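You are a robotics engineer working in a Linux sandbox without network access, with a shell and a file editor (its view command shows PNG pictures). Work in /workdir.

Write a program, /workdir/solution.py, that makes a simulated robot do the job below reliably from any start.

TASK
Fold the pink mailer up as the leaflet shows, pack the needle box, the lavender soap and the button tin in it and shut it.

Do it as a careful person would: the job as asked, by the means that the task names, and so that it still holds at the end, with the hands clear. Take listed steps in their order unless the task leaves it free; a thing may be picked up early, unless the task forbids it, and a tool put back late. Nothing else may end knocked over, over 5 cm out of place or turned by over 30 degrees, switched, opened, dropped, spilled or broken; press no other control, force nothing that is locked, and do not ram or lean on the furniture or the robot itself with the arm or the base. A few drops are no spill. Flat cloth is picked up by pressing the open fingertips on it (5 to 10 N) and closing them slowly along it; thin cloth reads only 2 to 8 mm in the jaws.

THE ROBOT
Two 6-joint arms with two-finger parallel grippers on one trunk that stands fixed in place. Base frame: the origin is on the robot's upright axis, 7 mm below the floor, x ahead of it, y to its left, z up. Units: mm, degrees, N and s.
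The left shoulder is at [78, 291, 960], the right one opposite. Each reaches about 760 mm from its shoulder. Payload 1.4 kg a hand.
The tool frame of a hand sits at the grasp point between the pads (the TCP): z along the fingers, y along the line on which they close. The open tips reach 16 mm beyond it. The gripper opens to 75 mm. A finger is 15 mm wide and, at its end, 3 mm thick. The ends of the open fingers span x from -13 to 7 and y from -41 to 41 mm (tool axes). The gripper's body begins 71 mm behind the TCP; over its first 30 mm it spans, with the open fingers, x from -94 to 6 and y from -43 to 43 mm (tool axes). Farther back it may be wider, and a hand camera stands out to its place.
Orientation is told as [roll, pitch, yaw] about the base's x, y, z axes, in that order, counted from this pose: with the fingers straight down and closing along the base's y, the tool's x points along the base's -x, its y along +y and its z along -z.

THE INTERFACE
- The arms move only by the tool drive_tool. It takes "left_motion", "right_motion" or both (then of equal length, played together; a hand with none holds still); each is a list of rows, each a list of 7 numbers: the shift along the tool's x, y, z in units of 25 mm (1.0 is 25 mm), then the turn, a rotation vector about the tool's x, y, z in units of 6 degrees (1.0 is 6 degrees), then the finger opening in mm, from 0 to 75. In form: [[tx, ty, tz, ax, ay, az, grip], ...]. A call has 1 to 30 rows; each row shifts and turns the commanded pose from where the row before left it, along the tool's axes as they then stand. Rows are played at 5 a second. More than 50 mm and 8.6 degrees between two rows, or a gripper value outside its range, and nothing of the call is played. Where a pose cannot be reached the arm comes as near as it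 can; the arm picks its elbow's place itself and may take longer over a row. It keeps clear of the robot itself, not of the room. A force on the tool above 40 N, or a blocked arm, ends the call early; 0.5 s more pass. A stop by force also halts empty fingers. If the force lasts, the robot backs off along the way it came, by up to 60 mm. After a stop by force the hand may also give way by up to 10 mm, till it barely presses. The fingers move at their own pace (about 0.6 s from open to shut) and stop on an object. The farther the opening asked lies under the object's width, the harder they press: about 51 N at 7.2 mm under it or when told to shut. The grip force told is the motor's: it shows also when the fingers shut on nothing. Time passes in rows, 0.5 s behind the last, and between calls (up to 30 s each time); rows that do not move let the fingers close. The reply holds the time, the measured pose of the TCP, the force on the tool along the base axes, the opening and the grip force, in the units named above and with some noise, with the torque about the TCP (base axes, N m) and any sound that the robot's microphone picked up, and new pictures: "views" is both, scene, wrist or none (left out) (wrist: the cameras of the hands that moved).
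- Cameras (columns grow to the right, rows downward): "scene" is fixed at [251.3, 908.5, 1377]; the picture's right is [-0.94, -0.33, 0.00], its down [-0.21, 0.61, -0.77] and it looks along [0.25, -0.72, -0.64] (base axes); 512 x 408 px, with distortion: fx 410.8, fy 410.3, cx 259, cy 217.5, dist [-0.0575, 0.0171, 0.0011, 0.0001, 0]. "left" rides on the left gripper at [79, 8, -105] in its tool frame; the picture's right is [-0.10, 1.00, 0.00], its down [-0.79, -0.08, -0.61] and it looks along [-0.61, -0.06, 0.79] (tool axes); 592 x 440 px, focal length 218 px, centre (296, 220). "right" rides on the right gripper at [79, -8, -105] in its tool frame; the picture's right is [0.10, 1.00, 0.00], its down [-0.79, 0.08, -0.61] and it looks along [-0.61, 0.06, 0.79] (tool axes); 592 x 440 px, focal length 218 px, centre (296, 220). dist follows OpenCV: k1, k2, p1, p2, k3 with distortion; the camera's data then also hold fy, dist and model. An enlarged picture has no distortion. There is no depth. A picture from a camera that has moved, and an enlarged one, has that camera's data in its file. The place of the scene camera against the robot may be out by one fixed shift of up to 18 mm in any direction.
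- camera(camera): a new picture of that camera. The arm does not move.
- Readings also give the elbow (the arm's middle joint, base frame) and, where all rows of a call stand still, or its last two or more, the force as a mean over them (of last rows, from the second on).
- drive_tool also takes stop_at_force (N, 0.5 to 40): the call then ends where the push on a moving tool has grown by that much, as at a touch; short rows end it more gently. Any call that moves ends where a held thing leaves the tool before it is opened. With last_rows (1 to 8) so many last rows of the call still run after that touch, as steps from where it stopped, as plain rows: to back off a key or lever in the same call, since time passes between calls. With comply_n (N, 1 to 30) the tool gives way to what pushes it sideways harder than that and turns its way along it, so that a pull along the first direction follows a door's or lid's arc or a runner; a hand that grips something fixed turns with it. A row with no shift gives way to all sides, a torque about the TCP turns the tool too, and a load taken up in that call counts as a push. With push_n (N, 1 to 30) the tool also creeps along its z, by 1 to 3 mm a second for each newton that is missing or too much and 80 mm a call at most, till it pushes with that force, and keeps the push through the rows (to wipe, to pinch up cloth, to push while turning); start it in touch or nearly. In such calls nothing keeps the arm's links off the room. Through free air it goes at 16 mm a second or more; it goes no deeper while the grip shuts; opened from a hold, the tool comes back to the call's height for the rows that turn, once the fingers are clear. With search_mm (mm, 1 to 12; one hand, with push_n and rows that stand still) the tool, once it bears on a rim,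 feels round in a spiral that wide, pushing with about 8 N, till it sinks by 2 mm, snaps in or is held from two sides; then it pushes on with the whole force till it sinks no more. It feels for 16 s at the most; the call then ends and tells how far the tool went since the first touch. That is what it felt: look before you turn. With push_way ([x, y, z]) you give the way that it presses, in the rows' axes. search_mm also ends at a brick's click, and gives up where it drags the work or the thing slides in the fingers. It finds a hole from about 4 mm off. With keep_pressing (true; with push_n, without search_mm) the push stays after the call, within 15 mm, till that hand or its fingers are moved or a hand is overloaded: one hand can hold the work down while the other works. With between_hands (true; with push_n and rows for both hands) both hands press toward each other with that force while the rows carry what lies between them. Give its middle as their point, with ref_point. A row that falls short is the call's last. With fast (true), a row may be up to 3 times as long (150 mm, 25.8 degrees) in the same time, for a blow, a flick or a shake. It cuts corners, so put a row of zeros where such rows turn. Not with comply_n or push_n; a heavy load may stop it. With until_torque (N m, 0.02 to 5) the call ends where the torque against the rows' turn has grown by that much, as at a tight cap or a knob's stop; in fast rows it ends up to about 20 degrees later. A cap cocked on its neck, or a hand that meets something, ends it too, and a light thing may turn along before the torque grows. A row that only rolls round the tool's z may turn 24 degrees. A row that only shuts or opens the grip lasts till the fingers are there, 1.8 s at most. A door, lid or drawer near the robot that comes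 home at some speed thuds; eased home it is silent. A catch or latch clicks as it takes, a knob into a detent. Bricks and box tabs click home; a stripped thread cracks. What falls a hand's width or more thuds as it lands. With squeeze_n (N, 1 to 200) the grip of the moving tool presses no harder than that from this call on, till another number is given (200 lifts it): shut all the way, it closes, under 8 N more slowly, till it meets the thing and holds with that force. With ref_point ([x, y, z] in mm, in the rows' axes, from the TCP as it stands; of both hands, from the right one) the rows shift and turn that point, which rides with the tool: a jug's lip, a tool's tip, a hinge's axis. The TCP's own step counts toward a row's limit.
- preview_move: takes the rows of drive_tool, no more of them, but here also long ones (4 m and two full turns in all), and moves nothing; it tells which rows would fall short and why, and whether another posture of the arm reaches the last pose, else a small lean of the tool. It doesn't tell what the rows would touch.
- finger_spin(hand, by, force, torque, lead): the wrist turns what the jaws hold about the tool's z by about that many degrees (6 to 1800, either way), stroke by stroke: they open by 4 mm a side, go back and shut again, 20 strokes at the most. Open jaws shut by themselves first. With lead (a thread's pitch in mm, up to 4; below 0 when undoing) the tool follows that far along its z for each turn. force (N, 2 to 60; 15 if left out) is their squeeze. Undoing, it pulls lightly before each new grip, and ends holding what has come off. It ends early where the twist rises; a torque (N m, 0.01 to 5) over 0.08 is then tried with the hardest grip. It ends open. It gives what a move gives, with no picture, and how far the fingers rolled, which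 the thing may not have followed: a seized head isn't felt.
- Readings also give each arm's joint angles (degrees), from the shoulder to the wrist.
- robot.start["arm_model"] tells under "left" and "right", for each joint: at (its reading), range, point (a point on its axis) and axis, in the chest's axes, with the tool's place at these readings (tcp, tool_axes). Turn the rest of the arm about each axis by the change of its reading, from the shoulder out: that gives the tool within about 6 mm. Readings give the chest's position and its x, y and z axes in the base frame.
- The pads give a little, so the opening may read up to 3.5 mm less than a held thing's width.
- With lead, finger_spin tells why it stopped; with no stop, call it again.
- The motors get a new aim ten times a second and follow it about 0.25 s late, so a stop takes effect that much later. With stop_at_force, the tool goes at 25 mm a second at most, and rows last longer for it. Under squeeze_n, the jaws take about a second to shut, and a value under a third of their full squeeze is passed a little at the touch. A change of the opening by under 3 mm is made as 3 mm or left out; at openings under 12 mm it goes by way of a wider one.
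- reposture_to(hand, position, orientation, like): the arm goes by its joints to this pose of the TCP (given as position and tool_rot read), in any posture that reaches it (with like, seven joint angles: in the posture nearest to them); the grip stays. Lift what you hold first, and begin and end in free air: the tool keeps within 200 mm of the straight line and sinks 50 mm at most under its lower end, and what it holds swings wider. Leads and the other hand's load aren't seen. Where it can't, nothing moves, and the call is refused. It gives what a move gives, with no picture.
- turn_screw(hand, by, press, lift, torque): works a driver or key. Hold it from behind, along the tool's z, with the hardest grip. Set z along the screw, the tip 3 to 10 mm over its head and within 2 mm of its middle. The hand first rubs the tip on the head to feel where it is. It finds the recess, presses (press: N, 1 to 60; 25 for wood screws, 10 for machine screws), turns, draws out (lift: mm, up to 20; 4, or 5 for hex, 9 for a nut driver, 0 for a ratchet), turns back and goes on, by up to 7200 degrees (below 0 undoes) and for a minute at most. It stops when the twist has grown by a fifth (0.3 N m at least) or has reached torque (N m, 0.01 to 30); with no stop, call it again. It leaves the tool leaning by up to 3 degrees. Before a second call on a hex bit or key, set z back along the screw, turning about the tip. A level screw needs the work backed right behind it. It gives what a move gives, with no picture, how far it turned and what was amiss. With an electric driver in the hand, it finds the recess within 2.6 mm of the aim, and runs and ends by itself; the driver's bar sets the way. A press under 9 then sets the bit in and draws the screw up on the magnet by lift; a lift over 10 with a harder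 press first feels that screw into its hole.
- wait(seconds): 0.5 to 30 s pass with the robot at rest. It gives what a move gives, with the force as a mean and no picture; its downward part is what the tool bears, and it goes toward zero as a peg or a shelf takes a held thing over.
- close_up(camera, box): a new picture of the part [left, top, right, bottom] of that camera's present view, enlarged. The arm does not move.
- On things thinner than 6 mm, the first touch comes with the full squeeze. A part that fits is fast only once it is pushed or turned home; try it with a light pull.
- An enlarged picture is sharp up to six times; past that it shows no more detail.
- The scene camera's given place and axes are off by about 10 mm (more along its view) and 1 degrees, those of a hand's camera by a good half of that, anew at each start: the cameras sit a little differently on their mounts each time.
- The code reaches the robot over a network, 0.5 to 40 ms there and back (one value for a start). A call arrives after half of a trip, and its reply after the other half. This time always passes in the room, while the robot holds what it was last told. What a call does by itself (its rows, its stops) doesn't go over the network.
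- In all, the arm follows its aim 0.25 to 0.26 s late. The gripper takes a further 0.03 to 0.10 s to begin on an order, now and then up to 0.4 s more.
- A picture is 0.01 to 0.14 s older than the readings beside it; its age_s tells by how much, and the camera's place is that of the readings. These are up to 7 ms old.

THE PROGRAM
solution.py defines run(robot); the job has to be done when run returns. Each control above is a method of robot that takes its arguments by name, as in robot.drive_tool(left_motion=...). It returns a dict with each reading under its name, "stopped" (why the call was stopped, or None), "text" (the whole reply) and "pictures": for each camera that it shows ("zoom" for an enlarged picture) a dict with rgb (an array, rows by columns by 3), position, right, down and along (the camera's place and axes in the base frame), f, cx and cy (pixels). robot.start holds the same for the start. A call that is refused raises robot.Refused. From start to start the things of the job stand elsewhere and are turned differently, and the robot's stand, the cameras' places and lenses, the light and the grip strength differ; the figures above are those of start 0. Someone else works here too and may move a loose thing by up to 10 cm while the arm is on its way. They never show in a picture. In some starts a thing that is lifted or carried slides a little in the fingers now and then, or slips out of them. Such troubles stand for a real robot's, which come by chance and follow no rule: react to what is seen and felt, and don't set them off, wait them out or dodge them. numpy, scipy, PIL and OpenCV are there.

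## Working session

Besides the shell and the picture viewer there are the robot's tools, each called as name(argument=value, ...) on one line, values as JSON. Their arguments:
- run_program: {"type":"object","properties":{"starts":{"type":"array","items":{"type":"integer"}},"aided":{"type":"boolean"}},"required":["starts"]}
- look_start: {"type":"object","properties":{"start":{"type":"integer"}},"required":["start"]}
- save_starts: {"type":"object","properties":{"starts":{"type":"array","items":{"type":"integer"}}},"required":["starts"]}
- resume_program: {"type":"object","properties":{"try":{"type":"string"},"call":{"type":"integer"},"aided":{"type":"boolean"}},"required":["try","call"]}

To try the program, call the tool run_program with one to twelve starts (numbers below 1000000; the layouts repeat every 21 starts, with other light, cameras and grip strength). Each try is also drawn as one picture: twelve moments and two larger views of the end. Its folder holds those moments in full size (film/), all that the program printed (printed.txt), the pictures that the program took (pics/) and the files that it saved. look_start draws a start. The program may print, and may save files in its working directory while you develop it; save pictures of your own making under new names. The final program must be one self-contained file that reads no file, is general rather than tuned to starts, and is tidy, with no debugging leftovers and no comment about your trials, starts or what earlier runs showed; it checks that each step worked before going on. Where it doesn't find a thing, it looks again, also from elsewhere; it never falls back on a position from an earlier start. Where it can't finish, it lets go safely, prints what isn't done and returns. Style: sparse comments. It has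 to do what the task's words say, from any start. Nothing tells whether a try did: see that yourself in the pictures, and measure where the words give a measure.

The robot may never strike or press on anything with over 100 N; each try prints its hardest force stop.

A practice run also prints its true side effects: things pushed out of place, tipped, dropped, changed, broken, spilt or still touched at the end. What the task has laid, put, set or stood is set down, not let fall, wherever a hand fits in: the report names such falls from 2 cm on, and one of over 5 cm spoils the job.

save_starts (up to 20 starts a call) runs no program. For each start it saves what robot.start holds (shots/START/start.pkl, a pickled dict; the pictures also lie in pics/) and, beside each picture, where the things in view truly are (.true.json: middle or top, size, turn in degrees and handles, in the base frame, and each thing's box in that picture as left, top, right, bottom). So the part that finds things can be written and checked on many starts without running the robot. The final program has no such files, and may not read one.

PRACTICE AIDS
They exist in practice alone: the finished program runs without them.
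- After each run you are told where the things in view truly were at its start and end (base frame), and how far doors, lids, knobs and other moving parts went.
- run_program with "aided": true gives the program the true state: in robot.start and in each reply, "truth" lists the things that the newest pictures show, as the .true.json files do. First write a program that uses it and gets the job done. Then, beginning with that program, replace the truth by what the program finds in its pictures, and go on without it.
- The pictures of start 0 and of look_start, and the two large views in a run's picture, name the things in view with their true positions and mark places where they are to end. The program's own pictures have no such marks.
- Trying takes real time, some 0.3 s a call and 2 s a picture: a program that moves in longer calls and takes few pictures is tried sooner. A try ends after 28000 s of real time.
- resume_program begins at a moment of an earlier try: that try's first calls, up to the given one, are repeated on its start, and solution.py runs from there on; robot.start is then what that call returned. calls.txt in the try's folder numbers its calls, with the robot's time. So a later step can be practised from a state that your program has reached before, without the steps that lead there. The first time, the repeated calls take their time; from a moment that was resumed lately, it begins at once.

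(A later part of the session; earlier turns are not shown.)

```bash
cd /workdir && cat src/60_work.py && cat exp/dbg.py
```

```text
# ---------------------------------------------------------------- working with both hands

Plan = collections.namedtuple('Plan', 'cost arm path hold', defaults=[None] * 3)
EASY, HARD = 28, 60  # costs of plans
POSES = np.stack(np.meshgrid(range(320, 501, 15), range(-160, 381, 15), range(-220, 31, 5), indexing='ij'), -1)


def apart(poses, others):
    """About how many mm the mailer's rim moves between poses."""
    return np.linalg.norm((poses - others) * [1, 1, 3], axis=-1)


def slides(blank):
    """Strokes and edges by which the flat blank can be pushed, each with the poses that it then goes through."""
    middle, gyration, step = vec(0, 61, 0), 147, 12
    for panel, point, outward in zip(EDGE_PANEL[::2], EDGE_POINT[::2], EDGE_OUTWARD[::2]):
        along = 17 * np.cross(Z, outward)
        free, *flanks = blank.distance(blank.at(*point) + [16 * outward, along - 3 * outward, -along - 3 * outward] @ blank.axes.T)
        for way in spin(Z, vec(-18, 0, 18)) @ -outward if free > 13 and max(flanks) < 0 else ():
            rate = np.degrees(np.cross(point - middle, way)[2] * step / gyration ** 2)
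            yaws = blank.yaw + rate * np.arange(1, 17)
            places = blank.at(*middle) + np.cumsum(spin(Z, yaws - rate / 2) @ way * step, 0) - spin(Z, yaws) @ middle
            yield nudging, (NAMES[panel], point[:2], outward[:2]), np.vstack([blank.pose, np.c_[places[:, :2], yaws]])


class Hands:
    """Strokes by one hand while the other holds the mailer down."""

    def __init__(self, rig, mailer, table):
        self.rig, self.mailer, self.table = rig, mailer, table
        self.planner = Planner(rig, table)
        self.holder, self.opening, self.failures = None, 0, 0

    def travel(self, arm, q, grip=None):
        """Waypoints to a posture; the other hand steps aside if need be."""
        self.rig.confirm(arm)
        with contextlib.suppress(Trouble):
            return self.planner.route(arm, q, self.mailer, grip)
        other = self.rig.other(arm)
        if other is not self.holder:
            self.rig.confirm(other)
            self.rig.move(other, *self.planner.route(other, PARKED[other.side], self.mailer))
        return self.planner.route(arm, q, self.mailer, grip)

    def park(self, arm):
        if span(solve(arm.side, *arm.aim)[0], PARKED[arm.side]) > 8:
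            self.rig.move(arm, *self.travel(arm, PARKED[arm.side]))

    def make_way(self, arm, path):
        other = self.rig.other(arm)
        if jostling(np.stack(sweep(arm, path), 1), standing(other)).max() > -10:
            self.park(other)

    def take_hold(self, arm, point):
        self.opening, above = point.get('grip', 0), solve(arm.side, *entry(point, point['axes']))[0]
        pinch = [dict(at=point['first'], step=12), dict(grip=0, rows=7), dict(push=point['push'] / 2)] if self.opening else []
        self.rig.move(arm, *self.travel(arm, above, self.opening), *pinch, dict(at=point['at'], axes=point['axes'], step=5),
                      dict(push=point['push'], rows=3), squeeze_n=22)
        self.holder = arm

    def let_go(self):
        if self.holder:
            arm, self.holder = self.holder, None
            tip, axes = arm.aim
            self.rig.move(arm, dict(push=0 * Z, rows=2), dict(grip=self.opening, rows=1 + self.opening // 10),
                          dict(at=tip + 10 * Z), dict(at=tip + 10 * Z - (12 + 1.5 * self.opening) * axes[:, 2]))

    def best_hold(self, arm, holds, shapes, others, limit):
        best = np.inf, None
        for rank, hold in enumerate(holds):
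            points = [{'later': shapes, 'first': each['at'] + 18 * Z, **each} for each in (hold, hold.get('then')) if each]
            cost, path = self.planner.stroke(arm, points, others, min(limit, best[0]) - rank)
            if path:
                best = cost + rank, path
        return best

    def change_hold(self, hold):
        arm = self.holder
        path = self.best_hold(arm, [hold], (), standing(self.rig.other(arm)), 90)[1]
        if not path:
            raise Trouble('the hands do not reach')
        self.let_go()
        self.take_hold(arm, path[0])

    def plan(self, strokes, holds=(), limit=HARD):
        """Choose one of some strokes, the hand for it and one of some holds for the other hand."""
        stroke, best = self.planner.stroke, Plan(limit)
        alone = [(*stroke(arm, points, (), limit), points, arm) for points in strokes for arm in self.rig.arms]
        for least, path, points, arm in sorted(alone, key=lambda plan: plan[0]):
            if path and not holds:
                return Plan(least, arm, path)
            other, shapes = self.rig.other(arm), [point['shape'] for point in points if 'alone' not in point][::-2]
            if least + 3 < best.cost:
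                more, hold = self.best_hold(other, holds, shapes, sweep(arm, path), best.cost - least)
                best = Plan(least + more, arm, path, hold) if hold else best
            if least + 15 < best.cost:
                tips = [np.tile(point['at'], (2, len(BALL_RADIUS), 1)) for point in path[::-2] if 'alone' not in point]
                more, hold = self.best_hold(other, holds, shapes, tips, best.cost - least)
                if hold:
                    cost, beside = stroke(arm, points, sweep(other, hold), best.cost - more)
                    best = Plan(cost + more, arm, beside, hold) if beside else best
        return best

    def best_pose(self, recipe, usual, limit):
        """Search the free poses round some usual ones for that in which a step is easiest."""
        odds = np.min([np.linalg.norm((POSES - pose) / [35, 90, 14], axis=-1) + rank
                       for rank, pose in enumerate(np.atleast_2d(usual))], 0)
        poses, odds = POSES[odds < 4.5], odds[odds < 4.5]
        odds[self.table.lack(self.mailer, poses) > 0] = np.inf
        best = None
        for tried in range(30):
            pose = poses[odds.argmin()]
            if odds.min() == np.inf or best is not None and limit < 20 + tried:
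                break
            strokes, holds = recipe(self.mailer.moved(*pose))
            plan = self.plan([[dict(point, wary=True) for point in points] for points in strokes], holds, limit)
            best, limit = (pose, plan.cost) if plan.path else (best, limit)
            odds += 1.5 * np.exp(-(((poses - pose) / [25, 50, 10]) ** 2).sum(1))
        print('   best pose', best, round(limit), tried)  # DEBUG
        return best

    def arrange(self, recipe, usual, easy=EASY):
        """Bring the mailer into a pose that suits a step; returns the plan for it.

        The recipe gives the strokes and holds that would do for the mailer in a given pose.
        """
        goal = None
        for attempt in range(9):
            plan = self.plan(*recipe(self.mailer))
            if plan.cost < easy + 2 * attempt - 10 * self.failures:
                break
            if goal is None or apart(self.mailer.pose, goal) < 15:
                goal = self.best_pose(recipe, usual, plan.cost - 6)
            if goal is None or attempt == 8:
                break
            self.shift(goal)
        print('plan', round(plan.cost), plan.arm and plan.arm.side, end=' ')  # DEBUG
        return plan

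    def prepare(self, recipe, usual, easy=EASY):
        """Bring mailer and hands to the beginning of a step; returns the free hand and its path."""
        return self.begin(self.arrange(recipe, usual, easy))

    def begin(self, plan):
        _, arm, path, hold = plan
        if not path:
            raise Trouble('the hands do not reach')
        if hold:
            self.make_way(self.rig.other(arm), hold)
            self.take_hold(self.rig.other(arm), hold[0])
        else:
            self.make_way(arm, path)
        self.approach(arm, path[0])
        return arm, path

    def approach(self, arm, point):
        self.rig.move(arm, *self.travel(arm, point['q'], point.get('grip', 0)), point, squeeze_n=20)
        self.rig.settle(arm, 2.5, 2)

    def guide(self, arm, path, **options):
        """Go along a path point by point, with as much of each push as the card turns out to take."""
        share = 1
        for point in path:
            push = point.get('push', 0 * Z)
            self.rig.move(arm, dict(point, push=share * push), **options)
            if push.any():
                share = np.clip(0.4 * share + 0.6 * arm.pressing(unit(push)) / np.linalg.norm(push), 0.3, 2)
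            self.note(arm, f'g{share:.2f}')  # DEBUG

    def stopover(self, goal):
        """The pose to make for next on a free way to another."""
        start, steps = self.mailer.pose, apart(POSES[:3, :3, :3], POSES[1, 1, 1])
        tight = np.maximum(self.table.lack(self.mailer, np.array([start, goal])), 3).max()
        if self.table.lack(self.mailer, np.linspace(start, goal, 30)).max() <= tight:
            return goal
        toll = 10 * np.maximum(self.table.lack(self.mailer, POSES), 0)
        rest = apart(POSES, goal) ** 2 / 10
        for _ in range(90):
            rest = np.minimum(rest, ndimage.grey_erosion(rest, structure=-steps, mode='nearest') + toll)
        first = apart(POSES, start)
        idle = rest > rest.flat[first.argmin()] - 30
        lengths = (first + rest + 500 * idle + beyond(-POSES[..., 0], -min(goal[0], 365), 8)).ravel()
        likely = np.argsort(lengths)[:800]
        stops = POSES.reshape(-1, 3)[likely]
        lack = np.maximum(self.table.lack(self.mailer, np.linspace(start, stops, 16)).max(0) - tight, 0)
        return stops[np.argmin(40 * lack + lengths[likely] + 0.5 * rest.ravel()[likely])]

    def nudge(self, goal, pushes=()):
        """The plan for the drag, or for the one of some pushes, that takes the mailer nearest to a pose."""
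        start = self.mailer.pose
        drags = [(dragging, spot, np.linspace(start, start + way, 17))
                 for way in ((goal - start) * [1, 1, 0] + X, 120 * X) for spot in ((0, 0), (0, 35))]
        strokes, places, poses = zip(*drags, *pushes)
        poses = np.array(poses)
        lack = np.maximum(self.table.lack(self.mailer, poses), 0)
        left = apart(poses, goal) + 5 * (np.maximum.accumulate(lack, 1) - lack[:, :1] + lack) + beyond(-poses[..., 0], -330, 8)
        for _ in range(150):
            which, length = np.unravel_index(left[:, 1:].argmin(), left[:, 1:].shape)
            shapes = [self.mailer.moved(*poses[which, round(i)]) for i in np.linspace(0, length + 1, length // 4 + 2)]
            plan = self.plan([strokes[which](shapes, places[which])], limit=EASY)
            if plan.path:
                break
            left[which, max(length - 1, 0):] = np.inf
        return plan

    def tow(self, goal):
        """The plan that leads the mailer toward a pose by its front wall."""
        start, flat = self.mailer.pose, [('front ear', s) for s in (-1, 1) if self.mailer['front ear', s] < 20]
        for share in (1, 0.6, 0.3):
            shapes = [self.mailer.moved(*pose) for pose in np.linspace(start, start + share * (goal - start), 6)]
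            plan = self.plan([leading(shapes, ('front', (u, -103), (0, -1)), 30, touch=flat) for u in (0, -40, 40)])
            if plan.cost < 45:
                return plan
        return self.nudge(goal)

    def shift(self, goal):
        """Slide the mailer toward another pose."""
        goal = self.stopover(goal)
        plan = self.tow(goal) if self.mailer['front'] > 55 else self.nudge(goal, slides(self.mailer))
        print('   shift', plan.path and plan.path[-1]['shape'].pose.round(), round(plan.cost), plan.arm and plan.arm.side)  # DEBUG
        arm, path = self.begin(plan)
        self.rig.move(arm, *path[1:-2], dict(rows=2), squeeze_n=30)
        self.note(arm, 'slid')  # DEBUG
        self.rig.move(arm, dict(at=arm.aim[0] + np.clip(arm.aim[0] - arm.tip, -12, 12) * [1, 1, 0], rows=3))
        self.rig.move(arm, *path[-2:])
        self.mailer = path[-1]['shape']
        self.look()

    def watch(self, target, slant=0.9):
        """Let go, and take pictures of a place with all cameras."""
        self.let_go()
        for arm in sorted(self.rig.arms, key=lambda each: -each.tip[2]):
            path = self.planner.stroke(arm, [watching(self.mailer, arm, target, slant)], standing(self.rig.other(arm)))[1]
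            self.rig.move(arm, *self.travel(arm, path[0]['q'] if path else PARKED[arm.side]), dict(grip=75, rows=3))
        scene = View(self.rig.robot.start['pictures']['scene'], self.rig)
        corners = scene.project(target + 230 * np.vstack([np.eye(3), -np.eye(3)]))
        box = np.clip([corners.min(0), corners.max(0)], 0, scene.size).ravel()
        return [*map(self.rig.view, self.rig.arms), self.rig.view(box=box)]

    def look(self, expected=()):
        """See where the mailer is and how its creases stand, some of which should have taken new angles."""
        shapes = [self.mailer.folded(expected), self.mailer] if expected else [self.mailer]
        self.mailer = shapes[0]
        for slant, turns in (0.9, [0]), (0.5, [0, -35, 35]), (0.7, range(-150, 181, 30)):
            spots = [self.mailer.on(name, *PANELS[name][3].mean(0))[0] for name in ('floor', 'floor', 'lid', *expected)]
            views = self.watch(np.mean(spots[:4], 0), slant)
            guesses = [shape.moved(*self.mailer.pose + yaw * Z) for yaw in turns for shape in shapes]
            self.mailer, seen = follow(views, guesses, list(expected))
            seen = self.see(views, shapes, expected, seen)  # DEBUG
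            if seen > 0.33:
                return
        raise Trouble('the mailer is not to be seen')

    def recover(self):
        """Ease both hands off whatever they touch, the holding one last."""
        holder, self.holder = self.holder, None
        for arm in sorted(self.rig.arms, key=lambda each: each is holder):
            with contextlib.suppress(Trouble):
                (tip, axes), grip = arm.pose, min(arm.width + 14, 75) * (arm.width > 1)
                self.rig.move(arm, dict(at=tip, push=0 * Z, spot=0 * Z, grip=grip, rows=4),
                              dict(at=tip + 10 * Z - 45 * axes[:, 2], step=10))

    def attempt(self, step, *arguments):
        """Do a step; after trouble, free the hands and see how things stand."""
        for _ in range(3):
            try:
                return step(*arguments)
            except Trouble as trouble:
                print('TROUBLE', trouble)  # DEBUG
                self.planner.caution += 8 * ('would meet' in str(trouble))
                self.recover()
                step, arguments, last = self.look, (), trouble
        raise last

    def finish(self):
        for arm in self.rig.arms:
            with contextlib.suppress(Trouble):
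                self.let_go()
                self.park(arm)
import pickle, os, time
np.set_printoptions(precision=1,suppress=True,linewidth=200)
TRUE={'front wall':'front','back wall':'back','lid':'lid','tuck flap':'tuck'}
for _n,_s in(('left',-1),('right',1)):
    for _a,_b in(('front ear','front ear'),('back ear','back ear'),('lid wing','wing'),('outer wall','outer'),('wall top','top'),('inner wall','inner')): TRUE[_n+' '+_a]=(_b,_s)
def short(n): return n if isinstance(n,str) else ''.join(w[0] for w in n[0].split())+'-+'[n[1]>0]
def fmt(m): return f'{m.state[:3]} y{m.yaw:.1f} '+' '.join(f'{short(n)}={m[n]:.0f}' for n in CREASES if abs(m[n])>=1)
class Spy:
    def __init__(s,robot):
        s.robot=robot;s.start=robot.start;s.Refused=robot.Refused;s.n=0;s.T={};s.moved=0;s.note(robot.start)
    def note(s,r):
        for t in r.get('truth') or []: t['n']=s.n;s.T[TRUE.get(t['name'].replace('pink mailer ',''),t['name'])]=t
        for l in r['text'].split('\n'):
            if 'sound' in l or 'heard' in l: print('   ##',s.n,l)
        if r.get('stopped'): print('   ## STOP',s.n,r['stopped'])
    def __getattr__(s,k):
        def f(**kw):
            r=getattr(s.robot,k)(**kw);s.n+=1
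            if k=='drive_tool': s.moved=s.n
            s.note(r);return r
        return f
    def true(s):
        m=s.T.get('pink mailer')
        if not m: return ''
        p=f"{[int(c) for c in m['centre']]} y{m['yaw']:.0f} "+(f"t{m['tilt']} " if m['tilt'] else '')
        new=p!=s.__dict__.get('oldp');s.oldp=p
        return (p if new else '')+s.changes()
    def changes(s):
        old=s.__dict__.setdefault('old',{});out=[]
        for n in CREASES:
            if n in s.T and s.T[n]['n']>=s.moved and abs(s.T[n]['now']-old.get(n,0))>=1.5: old[n]=s.T[n]['now'];out.append(f"{short(n)}={old[n]:.0f}")
        return ' '.join(out)
    def mailer(s):
        m=s.T['pink mailer'];return Mailer([*m['centre'],m['yaw'],0]+[s.T[n]['now'] if n in s.T else 0 for n in CREASES])
def overlay(view,m,name=None,reach=6):
    im=np.ascontiguousarray(view.rgb[...,::-1]).copy()
    tu,sh=m.placements();P=sh[EDGE_PANEL]+np.einsum('nij,nj->ni',tu[EDGE_PANEL],EDGE_POINT)
    vis=(m.cast(view.eye,P-view.eye)>.985)&((P-view.eye)@view.axes[:,2]>10)
    for p in view.project(P[vis]):
        if abs(p).max()<3000: cv2.circle(im,(int(round(p[0])),int(round(p[1]))),1,(255,0,0),-1)
    for p in match_edges(view,m,reach)[2]: im[int(round(p[1]))%im.shape[0],int(round(p[0]))%im.shape[1]]=(0,255,0)
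    if name: cv2.imwrite(name,im)
    return im
def save_state(rig,name,say=1,**more):
    n=rig.robot.n+getattr(rig,'n0',0)
    pickle.dump(dict(arms=[dict(a.__dict__) for a in rig.arms],scene=rig.scene_mount,n=n,more=more),open(name+'.state','wb'));say and print('== state',name,'call',n)
def load_state(rig,path):
    d=pickle.load(open(path,'rb'));rig.scene_mount=d['scene'];rig.n0=d['n']
    for a,s in zip(rig.arms,d['arms']): a.__dict__.update(s)
    return d['more']
def save_views(views,name):
    pickle.dump([{**{k:x for k,x in v.__dict__.items() if k not in('rig','tones','robot')},'arm':v.arm and v.arm.side,'postures':{a.side:q for a,q in v.postures.items()}} for v in views],open(name,'wb'))
def load_views(rig,name):
    out=[]
    for d in pickle.load(open(name,'rb')):
        v=View(dict(rgb=d['rgb'],f=1,cx=0,cy=0,right=X,down=Y,along=Z,position=Z),rig);v.__dict__.update(d)
        v.arm=d['arm'] and getattr(rig,d['arm']);v.postures={getattr(rig,s):q for s,q in d['postures'].items()};v.place();out.append(v)
    return out
def show(rig,arm,m,tag=''):
    I=lambda v:','.join(f'{x:.0f}' for x in v)
    print(rig.robot.n+getattr(rig,'n0',0),tag,arm.side[0],I(m.local(arm.tip)),'e',I((arm.tip-arm.aim[0])@m.axes),'F',I(arm.felt@m.axes),f'w{arm.width:.1f}' if arm.width>.3 else '',rig.robot.true())
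DRY=PRECISE=False
def resume(robot,path):
    if 'scene' not in robot.start['pictures']: robot.start['pictures']['scene']=pickle.load(open(f"/workdir/shots/{int(path.split('start')[1].split('/')[0])%21}/start.pkl",'rb'))['pictures']['scene']
    rig=Rig(Spy(robot));more=load_state(rig,'/workdir/runs/'+path+'.state');return thaw(rig,more)
def thaw(rig,more):
    t=Table.__new__(Table);t.__dict__.update(more['table']);t.low,t.tall=t.low.astype(float),t.tall.astype(float);th=things_to_pack()
    for x in th: x.__dict__.update(more['things'][x.name])
    t.things=th;H=Job(rig,Mailer(more['m']),t);H.things=th;H.truth=more['truth'];return H
def keep(H,name,say=0):
    t=dict(vars(H.table));t.pop('views',0);t.update(low=t['low'].astype(np.float16),tall=t['tall'].astype(np.float16),things=[x.name for x in t['things']])
    save_state(H.rig,name,say,m=H.mailer.state,truth=H.truth,table=t,things={x.name:dict(middle=x.middle,yaw=x.yaw,packed=x.packed) for x in H.things})
def callno(H): return H.rig.robot.n+getattr(H.rig,'n0',0)
def to_own(H,p): o,b,tw=H.truth;return o+b+turn(Z*tw)@(vec(*p)-o)
def true_mailer(H):
    S=H.rig.robot;m=Mailer(H.mailer.state);t=S.T.get('pink mailer')
    if t and t['n']>=S.moved: m.state[:2]=to_own(H,t['centre'])[:2];m.state[3]=m.yaw+wrap(t['yaw']+H.truth[2]-m.yaw)
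    for n in CREASES:
        if n in S.T and S.T[n]['n']>=S.moved: m[n]=S.T[n]['now']
    return m
def diffs(m,t,lim=4):
    d=m.pose-t.pose;o=[f'xy{d[:2].round()}']*int(np.hypot(*d[:2])>5)+[f'yaw{d[2]:.1f}']*int(abs(d[2])>2)
    t=t.folded({('inner',s):t['inner',s]+t['top',s]-m['top',s] for s in(-1,1)})
    return o+[f'{short(c)}={m[c]:.0f}({t[c]:.0f})' for c in CREASES if abs(m[c]-t[c])>lim and 'top' not in c]
def _see(H,views,shapes,expected,seen):
    n=callno(H);est=H.mailer;t=true_mailer(H);d=diffs(est,t,5);print('==',n,H.rig.robot.true(),*[f'q{seen:.2f}']*int(seen<.45),*(['~',*d] if d else []));save_views(views,f'look{n:04d}.views')
    pickle.dump(dict(expected=dict(expected),shapes=[s.state for s in shapes],true=t.state,est=est.state,q=seen),open(f'look{n:04d}.pkl','wb'))
    if np.linalg.norm((est.pose-t.pose)*[1,1,2])>18 or diffs(est.moved(*t.pose),t,16) or seen<=.33: print('WRONG')
    keep(H,f'{n}');return seen
Hands.see=_see
def _note(H,arm,tag):
    if getattr(H,'quiet',1): return
    if not DRY: H.rig.view(arm if tag[0]=='.' and not PRECISE else None)
    show(H.rig,arm,H.mailer,tag)
Hands.note=_note
def _note_survey(H):
    S=H.rig.robot;t=S.T['pink mailer'];o=vec(*t['centre']);H.truth=o,H.mailer.centre-o,wrap(H.mailer.yaw-t['yaw']);H.things=list(H.table.things)
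    print('   bias',H.truth[1],round(H.truth[2],1),fmt(H.mailer),'things',*[f"{x.middle-to_own(H,S.T[x.name]['centre'])} {(x.yaw-H.truth[2]-S.T[x.name]['yaw']+90)%180-90:.0f}" for x in H.things if x.name in S.T])
    n=callno(H);keep(H,f'{n}',1);save_views(H.table.views,f'survey{n:04d}.views');del H.table.views
Hands.note_survey=_note_survey
def plan_of(H,path):
    m=H.mailer
    for p in path: print('     ',m.local(p['at']),'z',p['axes'][:,2]@m.axes,'x',p['axes'][:,0]@m.axes,p['q'].round(),round(p.get('grip',-1)))
import sys,traceback
def logged(f):
    """Print to log.txt; only the last lines go to the reply."""
    def run(robot):
        with open('log.txt','w',1) as o,contextlib.redirect_stdout(o):
            try: f(robot);print('DONE')
            except Trouble as e: print('GAVE UP',e)
            except Exception: traceback.print_exc(file=o)
        print(''.join(open('log.txt').readlines()[-2:]))
    return run
def _snap(H,arm,tag,thing=None):
    if DRY: return
    v=H.rig.view(arm);n=callno(H);S=H.rig.robot;save_views([v],f'{tag}{n:04d}.views');T={k:t for k,t in S.T.items() if t['n']>=S.moved}
    pickle.dump(dict(guess=H.mailer.state,true=true_mailer(H).state,T=T),open(f'{tag}{n:04d}.pkl','wb'))
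    if thing and thing.name in T:
        t=T[thing.name];m=S.mailer()
        if tag=='after': print('put',m.local(vec(*t['centre'])).round(),round((t['yaw']-m.yaw)%180-90),t['tilt'],end=' ')
        else: print(tag,((to_own(H,t['centre'])-arm.tip)@arm.pose[1]).round(),end=' ')
Hands.snap=_snap
def verbose():
    b=Hands.begin
    def begin(H,plan):
        if plan.path: plan_of(H,(plan.hold or [])+plan.path)
        r=b(H,plan);H.holder and H.note(H.holder,'.hold');return r
    Hands.begin=begin
def loud(name):
    f=getattr(Job,name)
    def g(H,*a):
        Hands.quiet=0
        try: f(H,*a)
        finally: Hands.quiet=1
    g.__name__=name;setattr(Job,name,g)
def precise(side=1):
    global show,PRECISE;PRECISE=True
    def show(rig,arm,m,tag=''):
        I=lambda v,k=0:','.join(f'{x:.{k}f}' for x in v);S=rig.robot;t=S.T['pink mailer']
        A=lambda n:(f"{S.T[n]['now']:.1f}" if S.T[n]['n']>=S.moved else '?')
        print(S.n+getattr(rig,'n0',0),tag,arm.side[0],I(m.local(arm.tip),1),'e',I((arm.tip-arm.aim[0])@m.axes),'F',I(arm.felt@m.axes),f'w{arm.width:.1f} |',I(t['centre'][:2]),f"{t['yaw']:.0f}",t['tilt'] or '','| f',A('front'),'b',A('back'),'oti',*[A(c) for c in side_panels(side)[:3]])
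def wrenches():
    t=Rig.take
    def take(rig,r):
        t(rig,r)
        with open('wrench.pkl','ab') as o: pickle.dump((rig.robot.n+getattr(rig,'n0',0),r['stopped'],{a.side:dict(q=a.q,cmd=solve(a.side,*a.command)[0],F=a.felt,T=r[a.side+'_ft_torque'],unsure=a.unsure,sag=a.sag,push=a.push) for a in rig.arms},r['text'] if r['stopped'] else ''),o)
    Rig.take=take
```

```bash
cd /workdir && ./lg.sh 118 28 && sed -n 136,150p runs/118_start28/calls.txt | cut -c1-260 && ls runs/118_start28/*.state
```

```text
--- runs/118_start28
 calibrate 0.62 0.89|bias [-9.8 7.7 -1.8] 1.1 [346.2 206.7 743.2] y-67.9 things [0.9 -1.2 -1.8] -1 [-4.9 -5.4 2.2] 2 [-2.4 -3.7 3.8] -37|B [380 200 -30] 17 1|S [326 170 -50] 27 l|== 43 [334, 160] y-53 |plan 20 l calibrate 0.63 0.90|bias [-10.4 7.5 -0.4] 1.0 [323.6 167.5 744.6] y-52.0 things [2.9 -0.8 -3 ] 1 [-2.3 -3.1 0.7] 3 [-0.3 -2.5 -0.3] -37
>> start_lid plan 19 l == 108 
>> start_front plan 2 l == 128 [335, 158] y-54 front=14
>> fold_front B [380 200 -30] 6 1|S [359 195 -34] 16 r|TROUBLE the r hand does not reach [499 39 744]|== 137 [363, 183] y-40 lid=16
>> fold_front plan 8 r ## STOP 142 stopped in row 1 (right hand): the force on the tool passed its limit at 42 N (the readings are from after the stop)|TROUBLE stopped in row 1 (right hand): the force on the tool passed its limit at 42 N (the readings are from after the stop)|== 151 
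>> fold_front B None 2 29|plan 8 r ## STOP 155 stopped in row 1 (right hand): the force on the tool passed its limit at 49 N (the readings are from after the stop)|TROUBLE stopped in row 1 (right hand): the force on the tool passed its limit at 49 N (the readings are from after the stop)|== 164 
>> fold_front B None 2 29|plan 8 r ## STOP 169 stopped in row 1 (right hand): the force on the tool passed its limit at 42 N (the readings are from after the stop)|TROUBLE stopped in row 1 (right hand): the force on the tool passed its limit at 42 N (the readings are from after the stop)|== 178 |Stopped: fold_front keeps failing Not done: folding the mailer up, packing the needle box, packing the lavender soap, packing the button tin, shutting the mailer|DONE|
136 386.4 s camera
137 386.4 s close_up
138 402.0 s drive_tool
139 412.0 s drive_tool
140 413.8 s drive_tool
141 414.5 s drive_tool
142 415.5 s drive_tool
143 418.1 s drive_tool
144 420.6 s drive_tool
145 421.4 s reposture_to
146 425.9 s drive_tool
147 426.7 s reposture_to
148 433.5 s drive_tool
149 433.5 s camera
150 433.6 s camera
runs/118_start28/108.state
runs/118_start28/128.state
runs/118_start28/137.state
runs/118_start28/151.state
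runs/118_start28/164.state
runs/118_start28/178.state
runs/118_start28/34.state
runs/118_start28/43.state
runs/118_start28/94.state
```

```bash
cd /workdir && cat src/20_arm.py && sed -n 1,110p src/45_plan.py
```

```text
# ---------------------------------------------------------------- arms

STIFFNESS = vec(80, 80, 80, 10, 10, 10)
TYPICAL_LAG, GEAR_LOSS = vec(0.37, 0.65, 0.6, 0.52, 0.7, 0.6), 0.16
TIP_MARKS = np.array([[3.0, -38.7, 14.5], [3.0, 38.7, 14.5]])


class Arm:
    """One arm. Its poses are true poses of the fingertips: joint offsets and friction are made up for."""

    def __init__(self, side, reply):
        self.side = side
        self.offsets = np.zeros(6)
        self.mount = np.zeros(6)
        self.lag, self.sag = TYPICAL_LAG.copy(), np.zeros(6)
        self.read(reply)
        self.grip, self.spot, self.load, self.unsure = 75, 0 * Z, 0, False
        self.restart()

    def read(self, reply):
        axes = Rotation.from_euler('xyz', reply[self.side + '_tool_rot'], degrees=True).as_matrix() @ DOWN
        self.reading = np.array(reply[self.side + '_position'], float) + axes @ TIP, axes
        self.q = solve(self.side, *self.reading)[0]
        self.felt = np.array(reply[self.side + '_contact_force'], float)
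        self.width = float(reply[self.side + '_width'])

    def restart(self):
        self.command = self.reading
        self.aim = self.pose
        self.push, self.way, self.trim = np.zeros(3), np.zeros(6), np.zeros(6)

    @property
    def pose(self):
        return chain(self.side, self.q + self.offsets)[:2]

    @property
    def tip(self):
        return self.pose[0]

    def pressing(self, way):
        """How hard the fingertips press one way, from how far they stand off their aim."""
        levers = torques(self.side, self.q, way)
        return self.push @ way + (self.aim[0] - self.tip) @ way / max(1000 * levers @ (levers / STIFFNESS), 4)

    def joints_for(self, tip, axes):
        q, slack = solve(self.side, tip, axes)
        q = q - self.offsets
        return q, np.minimum(slack + 2, np.minimum(q - JOINT_LOW, JOINT_HIGH - q).min(-1))

    def slack(self, tip, axes):
        return self.joints_for(tip, axes)[1]

    def plan(self, path):
        """One state for each row along waypoints that may name at, axes, push, spot, grip, evenly, step and rows."""
        (tip, axes), push, grip, way, trim = self.aim, self.push, self.grip, self.way, self.trim
        last, spot, states = self.joints_for(tip, axes)[0], self.spot, []
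        for point in path:
            shift, swing = point.get('at', tip) - tip, turn_of(axes.T @ point.get('axes', axes))
            more, opening, spot = point.get('push', push) - push, point.get('grip', grip), point.get('spot', spot)
            count = int(np.ceil(max(point.get('rows', 1), np.linalg.norm(shift) / point.get('step', 25),
                                    np.linalg.norm(swing) / 7.5)))
            for grip in np.linspace(grip if 'evenly' in point else opening, opening, count + 1)[1:]:
                tip, axes, push = tip + shift / count, axes @ turn(swing / count), push + more / count
                q, slack = self.joints_for(tip, axes)
                way = np.clip(way + (q - last) / 0.12, -1, 1)
                trim, last = trim * np.exp(-abs(q - last) / 2), q
                loads = torques(self.side, q, push, spot), own_weight(self.side, q)
                press, weight = np.degrees(loads / STIFFNESS)
                target = q + (self.lag + GEAR_LOSS * abs(press + weight)) * way + self.sag + trim + press
                if slack < 0:
                    raise Trouble(f'the {self.side} hand does not reach {tip.round()}')
                target = np.clip(target, np.maximum(JOINT_LOW + 0.7, [-180, -180, 20, -180, -180, -180]),
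                                 JOINT_HIGH - 0.7)
                states.append(dict(command=chain(self.side, target)[:2], aim=(tip, axes),
                                   push=push, grip=grip, spot=spot, way=way, trim=trim))
        return states

    def nudge(self):
        """Lean on the joints that stuck short of the aim."""
        error = self.joints_for(*self.aim)[0] - self.q
        off = abs(error) > vec(0.08, 0.08, 0.1, 0.15, 0.2, 0.5)
        leaning = np.sign(error) * self.way > 0.9
        self.trim = np.where(off, np.where(leaning, np.clip(self.trim + 0.7 * error, -1, 1), 0), self.trim)
        self.way = np.where(off, np.sign(error), self.way)


def row_toward(start, end):
    """The longest allowed row from one commanded pose toward another, and the pose that it ends in."""
    tcp, axes = start[0] - start[1] @ TIP, start[1]
    shift, swing = end[0] - end[1] @ TIP - tcp, turn_of(axes.T @ end[1])
    count = int(max(np.linalg.norm(shift) / 49, np.linalg.norm(swing) / 8.4)) + 1
    row = [*(axes.T @ shift / count / 25).tolist(), *(swing / count / 6).tolist()]
    axes = axes @ turn(swing / count)
    return row, end if count == 1 else (tcp + shift / count + axes @ TIP, axes)


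class Rig:
    """The robot: both arms and the cameras."""

    def __init__(self, robot):
        self.robot = robot
        self.robot = robot if isinstance(robot, Spy) else Spy(robot)  # DEBUG
        self.left, self.right = self.arms = Arm('left', robot.start), Arm('right', robot.start)
        self.scene_mount = np.zeros(6)
        self.reply, self.clicks = robot.start, 0

    def other(self, arm):
        return self.right if arm is self.left else self.left

    def take(self, reply):
        self.reply = reply
        self.clicks += str(reply.get('heard')).count('click')
        for arm in self.arms:
            arm.read(reply)

    def move(self, arm, *path, **options):
        self.move_together({arm: path}, **options)

    def move_together(self, paths, **options):
        plans = {arm: arm.plan(path) for arm, path in paths.items()}
        due, length = 0, max(len(plan) for plan in plans.values())
        while due < length:
            motion, numbers = {arm.side + '_motion': [] for arm in plans}, []
            while due < length and len(numbers) < 30:
                states = [plan[min(due, len(plan) - 1)] for plan in plans.values()]
                for arm, state in zip(plans, states):
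                    row, command = row_toward(arm.command, state['command'])
                    motion[arm.side + '_motion'].append(row + [float(state['grip'])])
                    vars(arm).update(state, command=command)
                numbers.append(due)
                due += all(arm.command is state['command'] for arm, state in zip(plans, states))
            self.take(self.robot.drive_tool(**motion, **options))
            stop = self.reply['stopped']
            hitch = stop or ''.join(self.reply[key] for key in self.reply if 'out of reach' in key)
            card_slid = 'left the tool' in hitch and not any(arm.load for arm in plans)
            for arm in (self.arms if stop else plans if hitch else ()):
                arm.command, arm.unsure = arm.reading, True
                if not card_slid:
                    arm.restart()
            if card_slid:
                due = numbers[min(int(re.search(r'row (\d+)|$', hitch)[1] or 30), len(numbers)) - 1]
                plans = {arm: plans.get(arm) or arm.plan([{}]) for arm in self.arms}
            elif hitch:
                raise Trouble(hitch)

    def confirm(self, arm):
        """A stop changes the robot's commanded pose: set it to a known one again."""
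        if arm.unsure:
            tip, axes = arm.command
            angles = Rotation.from_matrix(axes @ DOWN).as_euler('xyz', degrees=True)
            with contextlib.suppress(self.robot.Refused):
                self.take(self.robot.reposture_to(hand=arm.side, position=(tip - axes @ TIP).tolist(),
                                                  orientation=angles.tolist()))
                arm.unsure = False

    def settle(self, arm, within=1.2, tries=3):
        for _ in range(tries):
            if np.linalg.norm(arm.tip - arm.aim[0]) < within:
                return
            arm.nudge()
            self.move(arm, {})

    def view(self, arm=None, box=None):
        """A new picture from a hand's camera, or else from the scene camera."""
        name = arm.side if arm else 'scene'
        if box is None:
            picture = self.robot.camera(camera=name)['pictures'][name]
        else:
            picture = self.robot.close_up(camera=name, box=[int(edge) for edge in box])['pictures']['zoom']
        return View(picture, self, arm)


# ---------------------------------------------------------------- keeping clear

def hand_balls():
    """Balls that fill the shut hand: place from the fingertips, radius, finger (-1, 0, 1) and room wanted."""
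    balls = []
    for finger in (-1, 1):
        for back, radius, across in ((3, 1.5, [0]), (6, 1.7, [-1]), (9, 2, [-2]), (13, 2.4, [-11, -4, 3]),
                                     (18, 2.8, [-18, -7, 3]), (25, 3.5, [-26, -12, 2]), (34, 5, [-34, -17, 1]),
                                     (45, 7, [-42, -22, -1]), (58, 10, [-58, -32, -4]), (73, 12, [-79, -42, -5])):
            balls += [(x, finger * radius, -back, radius, finger, min(back * 0.2 - 0.5, 10)) for x in across]
    balls += [(x, y, -92, 14, 0, 10) for x in (-80, -55, -30, -5) for y in (-29, 0, 29)]
    balls += [(-42, 0, -back, 32, 0, 12) for back in (125, 155)]
    balls += [(x, 0, -128, 10, 0, 10) for x in (10, 30, 50)] + [(84, 0, -131, 23, 0, 10)]
    return np.array(balls, float)


def all_attitudes():
    leans = [turn(heading(around) * tilt) for tilt in range(0, 101, 10)
             for around in np.linspace(0, 360, max(4 * round(6.4 * sin(tilt) + 0.45), 1), endpoint=False)]
    return (np.array(leans)[:, None] @ DOWN @ spin(Z, np.arange(0, 360, 15))).reshape(-1, 3, 3)


def pinching(normal, play=(0,)):
    """Attitudes that close along a way, give or take some degrees of tilt."""
    first = np.roll(attitude(normal, Z + 0.001 * X), -1, 1)
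    both = np.array([first, first @ spin(Z, 180)])
    return (both[:, None, None] @ spin(Y, np.arange(0, 360, 5))[:, None] @ spin(X, vec(*play))).reshape(-1, 3, 3)


HAND, PALM_EDGE = hand_balls(), vec(8, 0, -87)
BALL_RADIUS = np.r_[HAND[:, 3], 34, 40, 54, 52, 50, 48, 47, 47, 42, 42, 42, 50]
BALL_ROOM = np.r_[HAND[:, 5], [14] * 12]
BALL_GROUPS = [24, 48, 62, 66, 68, 74]  # finger, finger, palm, camera, wrist, forearm, upper arm
BULKY, COARSE = BALL_RADIUS > 6, (BALL_RADIUS > 11) | (BALL_RADIUS < 1.6)
ATTITUDES = all_attitudes()
PLATE = vec(60, 0, 873), vec(125, 425, 22)


def balls(side, q, grip):
    tip, axes, joints = chain(side, q)
    hand = tip[..., None, :] + (HAND[:, :3] + np.outer(HAND[:, 4], Y) * grip / 2) @ np.swapaxes(axes, -1, -2)
    (shoulder, _), (elbow, across), (cuff, _), (wrist, motor) = joints[1:5]
    crook = elbow + 0.06 * (cuff - elbow) + 0.22 * np.cross(cuff - elbow, across)
    links = [wrist, wrist + 64 * motor, *np.linspace(crook, cuff, 6), *np.linspace(shoulder, elbow, 5)[1:]]
    return np.concatenate([hand, np.stack(links, -2)], -2)


def leaning(arm, q, push):
    """The posture to command for a push."""
    return q - arm.offsets + np.degrees(torques(arm.side, q, push) / STIFFNESS) * (1 + GEAR_LOSS)


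def bodies(arm, q, grip, push=0 * Z):
    """An arm's balls as they truly lie and as they are commanded: the robot keeps these, too, clear of itself."""
    return balls(arm.side, np.array([q, leaning(arm, q, push)]), grip)


def sweep(arm, path):
    """The arm's bodies along a path, with and without its pushes."""
    stances, commands = [], []
    for point in (point for point in path if 'alone' not in point):
        for push in 0 * Z, point.get('push', 0 * Z):
            command = leaning(arm, point['q'], push)
            if not commands or span(np.array(commands), command).min() > 4:
                commands.append(command)
                stances.append(bodies(arm, point['q'], point.get('grip', 20), push))
    return stances


def standing(arm):
    return sweep(arm, [dict(q=solve(arm.side, *arm.aim)[0], grip=arm.grip, push=arm.push)])


def jostling(own, others):
    """By how many mm an arm's bodies are too near to the robot's plate or to the other arm's."""
    own, radius, lacks = own[..., COARSE, :], BALL_RADIUS[COARSE], []
    for kind, room in enumerate((11, 19)):
        gaps = box_distance(own[kind], *PLATE) - 2 * kind
        for other in others:
            apart = distance.cdist(other[kind, COARSE], own[kind].reshape(-1, 3)) - radius[:, None]
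            gaps = np.minimum(gaps, apart.min(0).reshape(gaps.shape))
        lacks.append((room + radius - gaps).max(-1))
    return np.maximum(*lacks) * 1.5


def entry(hold, axes):
    """The pose from which a hand begins a hold that ends in some attitude."""
    axes = turn(hold.get('askew', 0 * Z)) @ axes
    return hold['first'] - 1.5 * hold.get('grip', 0) * axes[..., 2], axes


class Planner:
    """Finds postures and paths that keep the hands clear of the mailer, the table's things and each other."""

    def __init__(self, rig, table):
        self.rig, self.table = rig, table
        self.chance, self.caution = np.random.default_rng(0), 0

    def crowding(self, arm, q, grip, shapes, others, touch=(), least=0, push=0 * Z):
        """By how many mm each posture lacks the room it wants."""
        points, _ = own = bodies(arm, q, grip, push)
        gaps = np.minimum(points[..., 2] - self.table.height + 2, self.table.room(points))
        for shape in shapes:
            gaps = np.minimum(gaps, shape.distance(points, touch))
            if touch:
                gaps[..., BULKY] = np.minimum(gaps[..., BULKY], shape.distance(points[..., BULKY, :]) + 8)
        gaps[..., 0] -= arm.load
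        return np.maximum((np.maximum(BALL_ROOM, least) + BALL_RADIUS - gaps).max(-1),
                          jostling(own, others) + 1.5 * least + self.caution)
```

```bash
cd /workdir && sed -n 1,145p src/10_base.py | grep -n -A32 "^JOINT_LOW" | head -90; ./mk.sh '118_start28/137' 'verbose();wrenches()
    try: H.fold_front()
    except Trouble as e:
        print(e);H.note(H.rig.right,".x");H.rig.view();print(H.rig.reply["text"])'
```

```text
92:JOINT_LOW = vec(-148, -88, 2, -88, -88, -118)
93-JOINT_HIGH = vec(148, 118, 175, 88, 88, 118)
94-LINK_WEIGHTS = vec(0, 31, 9, 4, 4.1, 0)
95-
96-
97-def chain(side, q):
98-    """The fingertips' place, the tool's axes and each joint's (point, axis), for one posture or many."""
99-    q = np.moveaxis(q, -1, 0)
100-    axes = spin(Z, q[0])
101-    point = SHOULDER[side] + 20 * axes[..., 0]
102-    joints = [(SHOULDER[side], Z)]
103-    for angle, link in zip(q[1:4], (UPPER_ARM * Z, vec(-60, 0, 245), WRIST * Z)):
104-        joints.append((point, axes[..., 1]))
105-        axes = axes @ spin(Y, angle)
106-        point = point + axes @ link
107-    joints.append((point, -axes[..., 0]))
108-    axes = axes @ spin(-X, q[4]) @ spin(Z, q[5])
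109-    joints.append((point, axes[..., 2]))
110-    return point + axes @ WRIST_TO_TIP, axes, joints
111-
112-
113-def solve(side, tip, axes):
114-    """Joint angles for one pose or many, and the degrees left to the nearest limit (below 0: out of reach)."""
115-    x, y, z = np.moveaxis(tip - axes @ WRIST_TO_TIP - SHOULDER[side], -1, 0)
116-    swing = np.arctan2(y, x)
117-    axes = spin(-Z, np.degrees(swing)) @ axes
118-    pitch = np.arctan2(axes[..., 0, 2], axes[..., 2, 2]) % (2 * np.pi)
119-    r, h = np.hypot(x, y) - 20 - WRIST * np.sin(pitch), z - WRIST * np.cos(pitch)
120-    stretch = (r * r + h * h - UPPER_ARM ** 2 - FOREARM ** 2) / (2 * UPPER_ARM * FOREARM)
121-    bend = np.arccos(np.clip(stretch, -1, 1))
122-    lift = np.arctan2(r, h) - np.arctan2(FOREARM * np.sin(bend), UPPER_ARM + FOREARM * np.cos(bend))
123-    elbow = bend + np.arctan2(60, 245)
124-    axes = spin(-Y, np.degrees(pitch)) @ axes
```

resume_program(try="118_start28", call=137, aided=true)

```text
start 28: the program ran to its end; ended at 414 s after 7 calls; force stops 1, the hardest at 42 N; side effects: swap box is still touched; picture: runs/119_start28/film.png
truly, at the start (base frame, mm): pink mailer middle [356.0, 199.0, 745.0], turned -69.0 degrees; needle box middle [564.0, -96.0, 759.0], turned -50.0 degrees; pink mailer inside top [360.0, 201.0, 746.0], turned -69.0 degrees; lavender soap middle [641.0, -39.0, 760.0], turned -59.0 degrees; button tin middle [488.0, -152.0, 760.0], turned -54.0 degrees; pink mailer front wall middle [269.0, 166.0, 745.0], turned to 0.0 degrees (shut 90.0, open 0.0); pink mailer right front ear middle [313.0, 54.0, 745.0], turned to -0.0 degrees (shut 90.0, open 0.0); pink mailer right outer wall middle [404.0, 73.0, 745.0], turned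 to -0.0 degrees (shut 90.0, open 0.0); pink mailer left front ear middle [227.0, 278.0, 745.0], turned to -0.0 degrees (shut 90.0, open 0.0); pink mailer back wall middle [443.0, 233.0, 745.0], turned to -0.0 degrees (shut 90.0, open 0.0); pink mailer right wall top middle [419.0, 36.0, 745.0], turned to 0.0 degrees (shut 90.0, open 0.0); pink mailer left outer wall middle [307.0, 325.0, 745.0], turned to -0.0 degrees (shut 90.0, open 0.0); pink mailer right back ear middle [484.0, 120.0, 745.0], turned to 0.0 degrees (shut 90.0, open 0.0); pink mailer right inner wall middle [433.0, -1.0, 745.0], turned to 0.0 degrees (shut 90.0, open 0.0); pink mailer left wall top middle [293.0, 362.0, 745.0], turned to 0.0 degrees (shut 90.0, open 0.0); pink mailer left back ear middle [398.0, 344.0, 745.0], turned to 0.0 degrees (shut 90.0, open 0.0)
truly, at the end (base frame, mm): pink mailer middle [363.0, 183.0, 745.0], turned -40.0 degrees; needle box middle [564.0, -96.0, 759.0], turned -50.0 degrees; pink mailer inside top [366.0, 186.0, 746.0], turned -40.0 degrees; lavender soap middle [641.0, -39.0, 760.0], turned -59.0 degrees; button tin middle [488.0, -152.0, 760.0], turned -54.0 degrees; pink mailer back wall middle [423.0, 255.0, 745.0], turned to -0.0 degrees (shut 90.0, open 0.0); pink mailer right front ear middle [397.0, 37.0, 754.0], turned to 0.0 degrees (shut 90.0, open 0.0); pink mailer front wall middle [305.0, 113.0, 754.0], turned to 14.4 degrees (shut 90.0, open 0.0); pink mailer left outer wall middle [260.0, 270.0, 745.0], turned to 0.2 degrees (shut 90.0, open 0.0); pink mailer left back ear middle [330.0, 331.0, 745.0], turned to 0.0 degrees (shut 90.0, open 0.0); pink mailer right outer wall middle [467.0, 96.0, 745.0], turned to 0.0 degrees (shut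 90.0, open 0.0); pink mailer right back ear middle [514.0, 176.0, 745.0], turned to 0.0 degrees (shut 90.0, open 0.0); pink mailer lid middle [480.0, 323.0, 760.0], turned to 16.2 degrees (shut 90.0, open 0.0); pink mailer left front ear middle [213.0, 191.0, 754.0], turned to 0.0 degrees (shut 90.0, open 0.0); pink mailer left wall top middle [229.0, 295.0, 745.0], turned to -0.0 degrees (shut 90.0, open 0.0); pink mailer right wall top middle [497.0, 71.0, 745.0], turned to -0.2 degrees (shut 90.0, open 0.0)
truly, parts that move: pink mailer front wall turns from 90 (shut) to 0 (open) degrees: 0 at the start, 0 to 47.6 on the way, 14.4 at the end; pink mailer right front ear turns from 90 (shut) to 0 (open) degrees: -0 at the start, -0 to -0 on the way, 0 at the end; pink mailer right outer wall turns from 90 (shut) to 0 (open) degrees: -0 at the start, -0 to 0.6 on the way, 0 at the end; pink mailer left front ear turns from 90 (shut) to 0 (open) degrees: -0 at the start, -0 to -0 on the way, 0 at the end; pink mailer back wall turns from 90 (shut) to 0 (open) degrees: -0 at the start, -1.1 to 12.1 on the way, -0 at the end; pink mailer right wall top turns from 90 (shut) to 0 (open) degrees: 0 at the start, -0.2 to 0 on the way, -0.2 at the end; pink mailer left outer wall turns from 90 (shut) to 0 (open) degrees: -0 at the start, -0 to 0.6 on the way, 0.2 at the end; pink mailer right back ear turns from 90 (shut) to 0 (open) degrees: 0 at the start, 0 to 0 on the way, 0 at the end
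stopped in row 1 (right hand): the force on the tool passed its limit at 42 N (the readings are from after the stop); the commanded pose is now the measured one
DONE
```

```bash
cd /workdir && cat runs/119_start28/log.txt | cut -c1-200; python3 - <<'E'
import pickle,numpy as np
np.set_printoptions(precision=1,suppress=True,linewidth=200)
f=open('runs/119_start28/wrench.pkl','rb')
while 1:
    try: n,s,d,t=pickle.load(f)
    except EOFError: break
    r=d['right'];print(n,r['q'],r['cmd']-r['q'],r['F'],r['T'])
E
ls runs/119_start28/pics runs/119_start28/film
```

```text
plan 8 right       [-0.  26.   1.4] z [ 0.2 -0.  -1. ] x [-0.5 -0.9 -0.1] [-10.  29. 123.  19.  -5. -31.] -1
      [  28.  -136.7   -0.3] z [-0.4  0.5 -0.8] x [ 0.9  0.3 -0.2] [ 55.  34. 134. -23.  20. -95.] -1
      [  28.  -118.5    8.4] z [-0.4  0.5 -0.8] x [ 0.9  0.3 -0.2] [ 55.  34. 129. -18.  20. -95.] -1
      [  28.  -110.5   27.4] z [-0.4  0.5 -0.8] x [ 0.9  0.3 -0.2] [ 55.  31. 127. -13.  20. -95.] -1
      [  28.  -101.7   39.6] z [-0.5  0.6 -0.6] x [ 0.9  0.4 -0.3] [ 52.  32. 132. -28.  26. -93.] -1
      [ 28.  -86.4  51.9] z [-0.5  0.6 -0.6] x [ 0.9  0.4 -0.3] [ 52.  31. 128. -24.  26. -93.] -1
      [ 28.  -69.8  58.4] z [-0.5  0.6 -0.6] x [ 0.9  0.4 -0.3] [ 52.  32. 124. -20.  26. -93.] -1
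      [ 28.  -52.1  59.7] z [-0.5  0.6 -0.6] x [ 0.9  0.4 -0.3] [ 52.  34. 119. -18.  26. -93.] -1
      [ 28.  -34.8  55.7] z [-0.5  0.6 -0.6] x [ 0.9  0.4 -0.3] [ 52.  38. 114. -16.  26. -93.] -1
      [ 28.  -21.8  45.9] z [-0.5  0.6 -0.6] x [ 0.9  0.4 -0.3] [ 52.  41. 110. -16.  26. -93.] -1
      [ 28.  -10.4  34.4] z [-0.5  0.6 -0.6] x [ 0.9  0.4 -0.3] [ 52.  45. 107. -16.  26. -93.] -1
      [28.  -2.8 20.7] z [-0.5  0.6 -0.6] x [ 0.9  0.4 -0.3] [ 52.  48. 104. -17.  26. -93.] -1
   ## STOP 5 stopped in row 1 (right hand): the force on the tool passed its limit at 42 N (the readings are from after the stop); the commanded pose is now the measured one
stopped in row 1 (right hand): the force on the tool passed its limit at 42 N (the readings are from after the stop); the commanded pose is now the measured one
143 .x r 52,-147,2 e 0,0,0 F -0,-1,3  [363, 183, 745] y-40 front=14 lid=16
t: 414.2
left_position: [374.5, 199.9, 764.9]
left_tool_rot: [-11.5, -6.2, 20.2]
left_contact_force: [-0.6, 2.4, 8.1]
left_ft_torque: [0.03, 0.08, 0.01]
left_width: 0.0
left_finger_force: 0.1
left_joint angles: [10.4, 29.2, 0.0, 122.2, 17.5, 83.3, 30.6]
left_elbow: [206.1, 273.0, 1191.0]
right_position: [309.2, 36.0, 765.4]
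right_tool_rot: [-35.8, -7.6, 157.5]
right_contact_force: [-0.9, -0.7, 2.9]
right_ft_torque: [-0.13, 0.0, -0.03]
right_width: 0.0
right_finger_force: 0.0
right_joint angles: [53.7, 30.6, 0.0, 134.3, -18.9, 75.9, -97.0]
right_elbow: [151.0, -175.8, 1187.4]
right joints allow a turn about the tool's z of: [220.0, -20.0]
chest position: [-0.3, 0.2, 960.0]
chest axes: [[1.0, 0.0001, 0.0002], [-0.0001, 1.0, 0.0001], [-0.0002, -0.0001, 1.0]]
stops so far: 1, the hardest at 42 N
stopped in row 1 (right hand): the force on the tool passed its limit at 42 N (the readings are from after the stop); the commanded pose is now the measured one
DONE
138 [36.  26.1 95.5 31.  30.4 55.8] [-0.2 -1.4  0.3 -0.7  0.8  1. ] [ 4.5  4.  -0.6] [-0.09, -0.01, 0.01]
139 [ 50.9  30.7 130.5 -14.3  19.8 -81.5] [ 0.9  2.3  0.2 -3.3 -0.1 -1.7] [-3.4 -8.4 13.7] [-0.13, 0.16, -0.04]
140 [ 53.4  30.9 134.8 -20.3  15.2 -96.5] [ 1.6  3.9 -0.9 -3.9  2.9 -1.3] [ -5.3 -13.   20.6] [-0.19, 0.13, -0.09]
141 [ 53.7  30.9 134.7 -20.2  14.6 -97.1] [ 2.2  4.8 -3.2 -5.   5.2 -1.3] [ -9.8 -24.5  26.6] [-0.2, 0.08, -0.09]
142 [ 53.7  30.6 134.3 -18.9  14.1 -97. ] [ 2.3  5.2 -3.7 -6.3  6.6 -1.4] [-0.9 -0.7  2.9] [-0.13, 0.0, -0.03]
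runs/119_start28/film:
00_0s.png
01_24s.png
02_48s.png
03_80s.png
04_108s.png
05_134s.png
06_158s.png
07_197s.png
08_242s.png
09_306s.png
10_369s.png
11_414s.png

runs/119_start28/pics:
170_zoom.json
170_zoom.png
177_right.json
177_right.png
178_scene.json
178_scene.png
```

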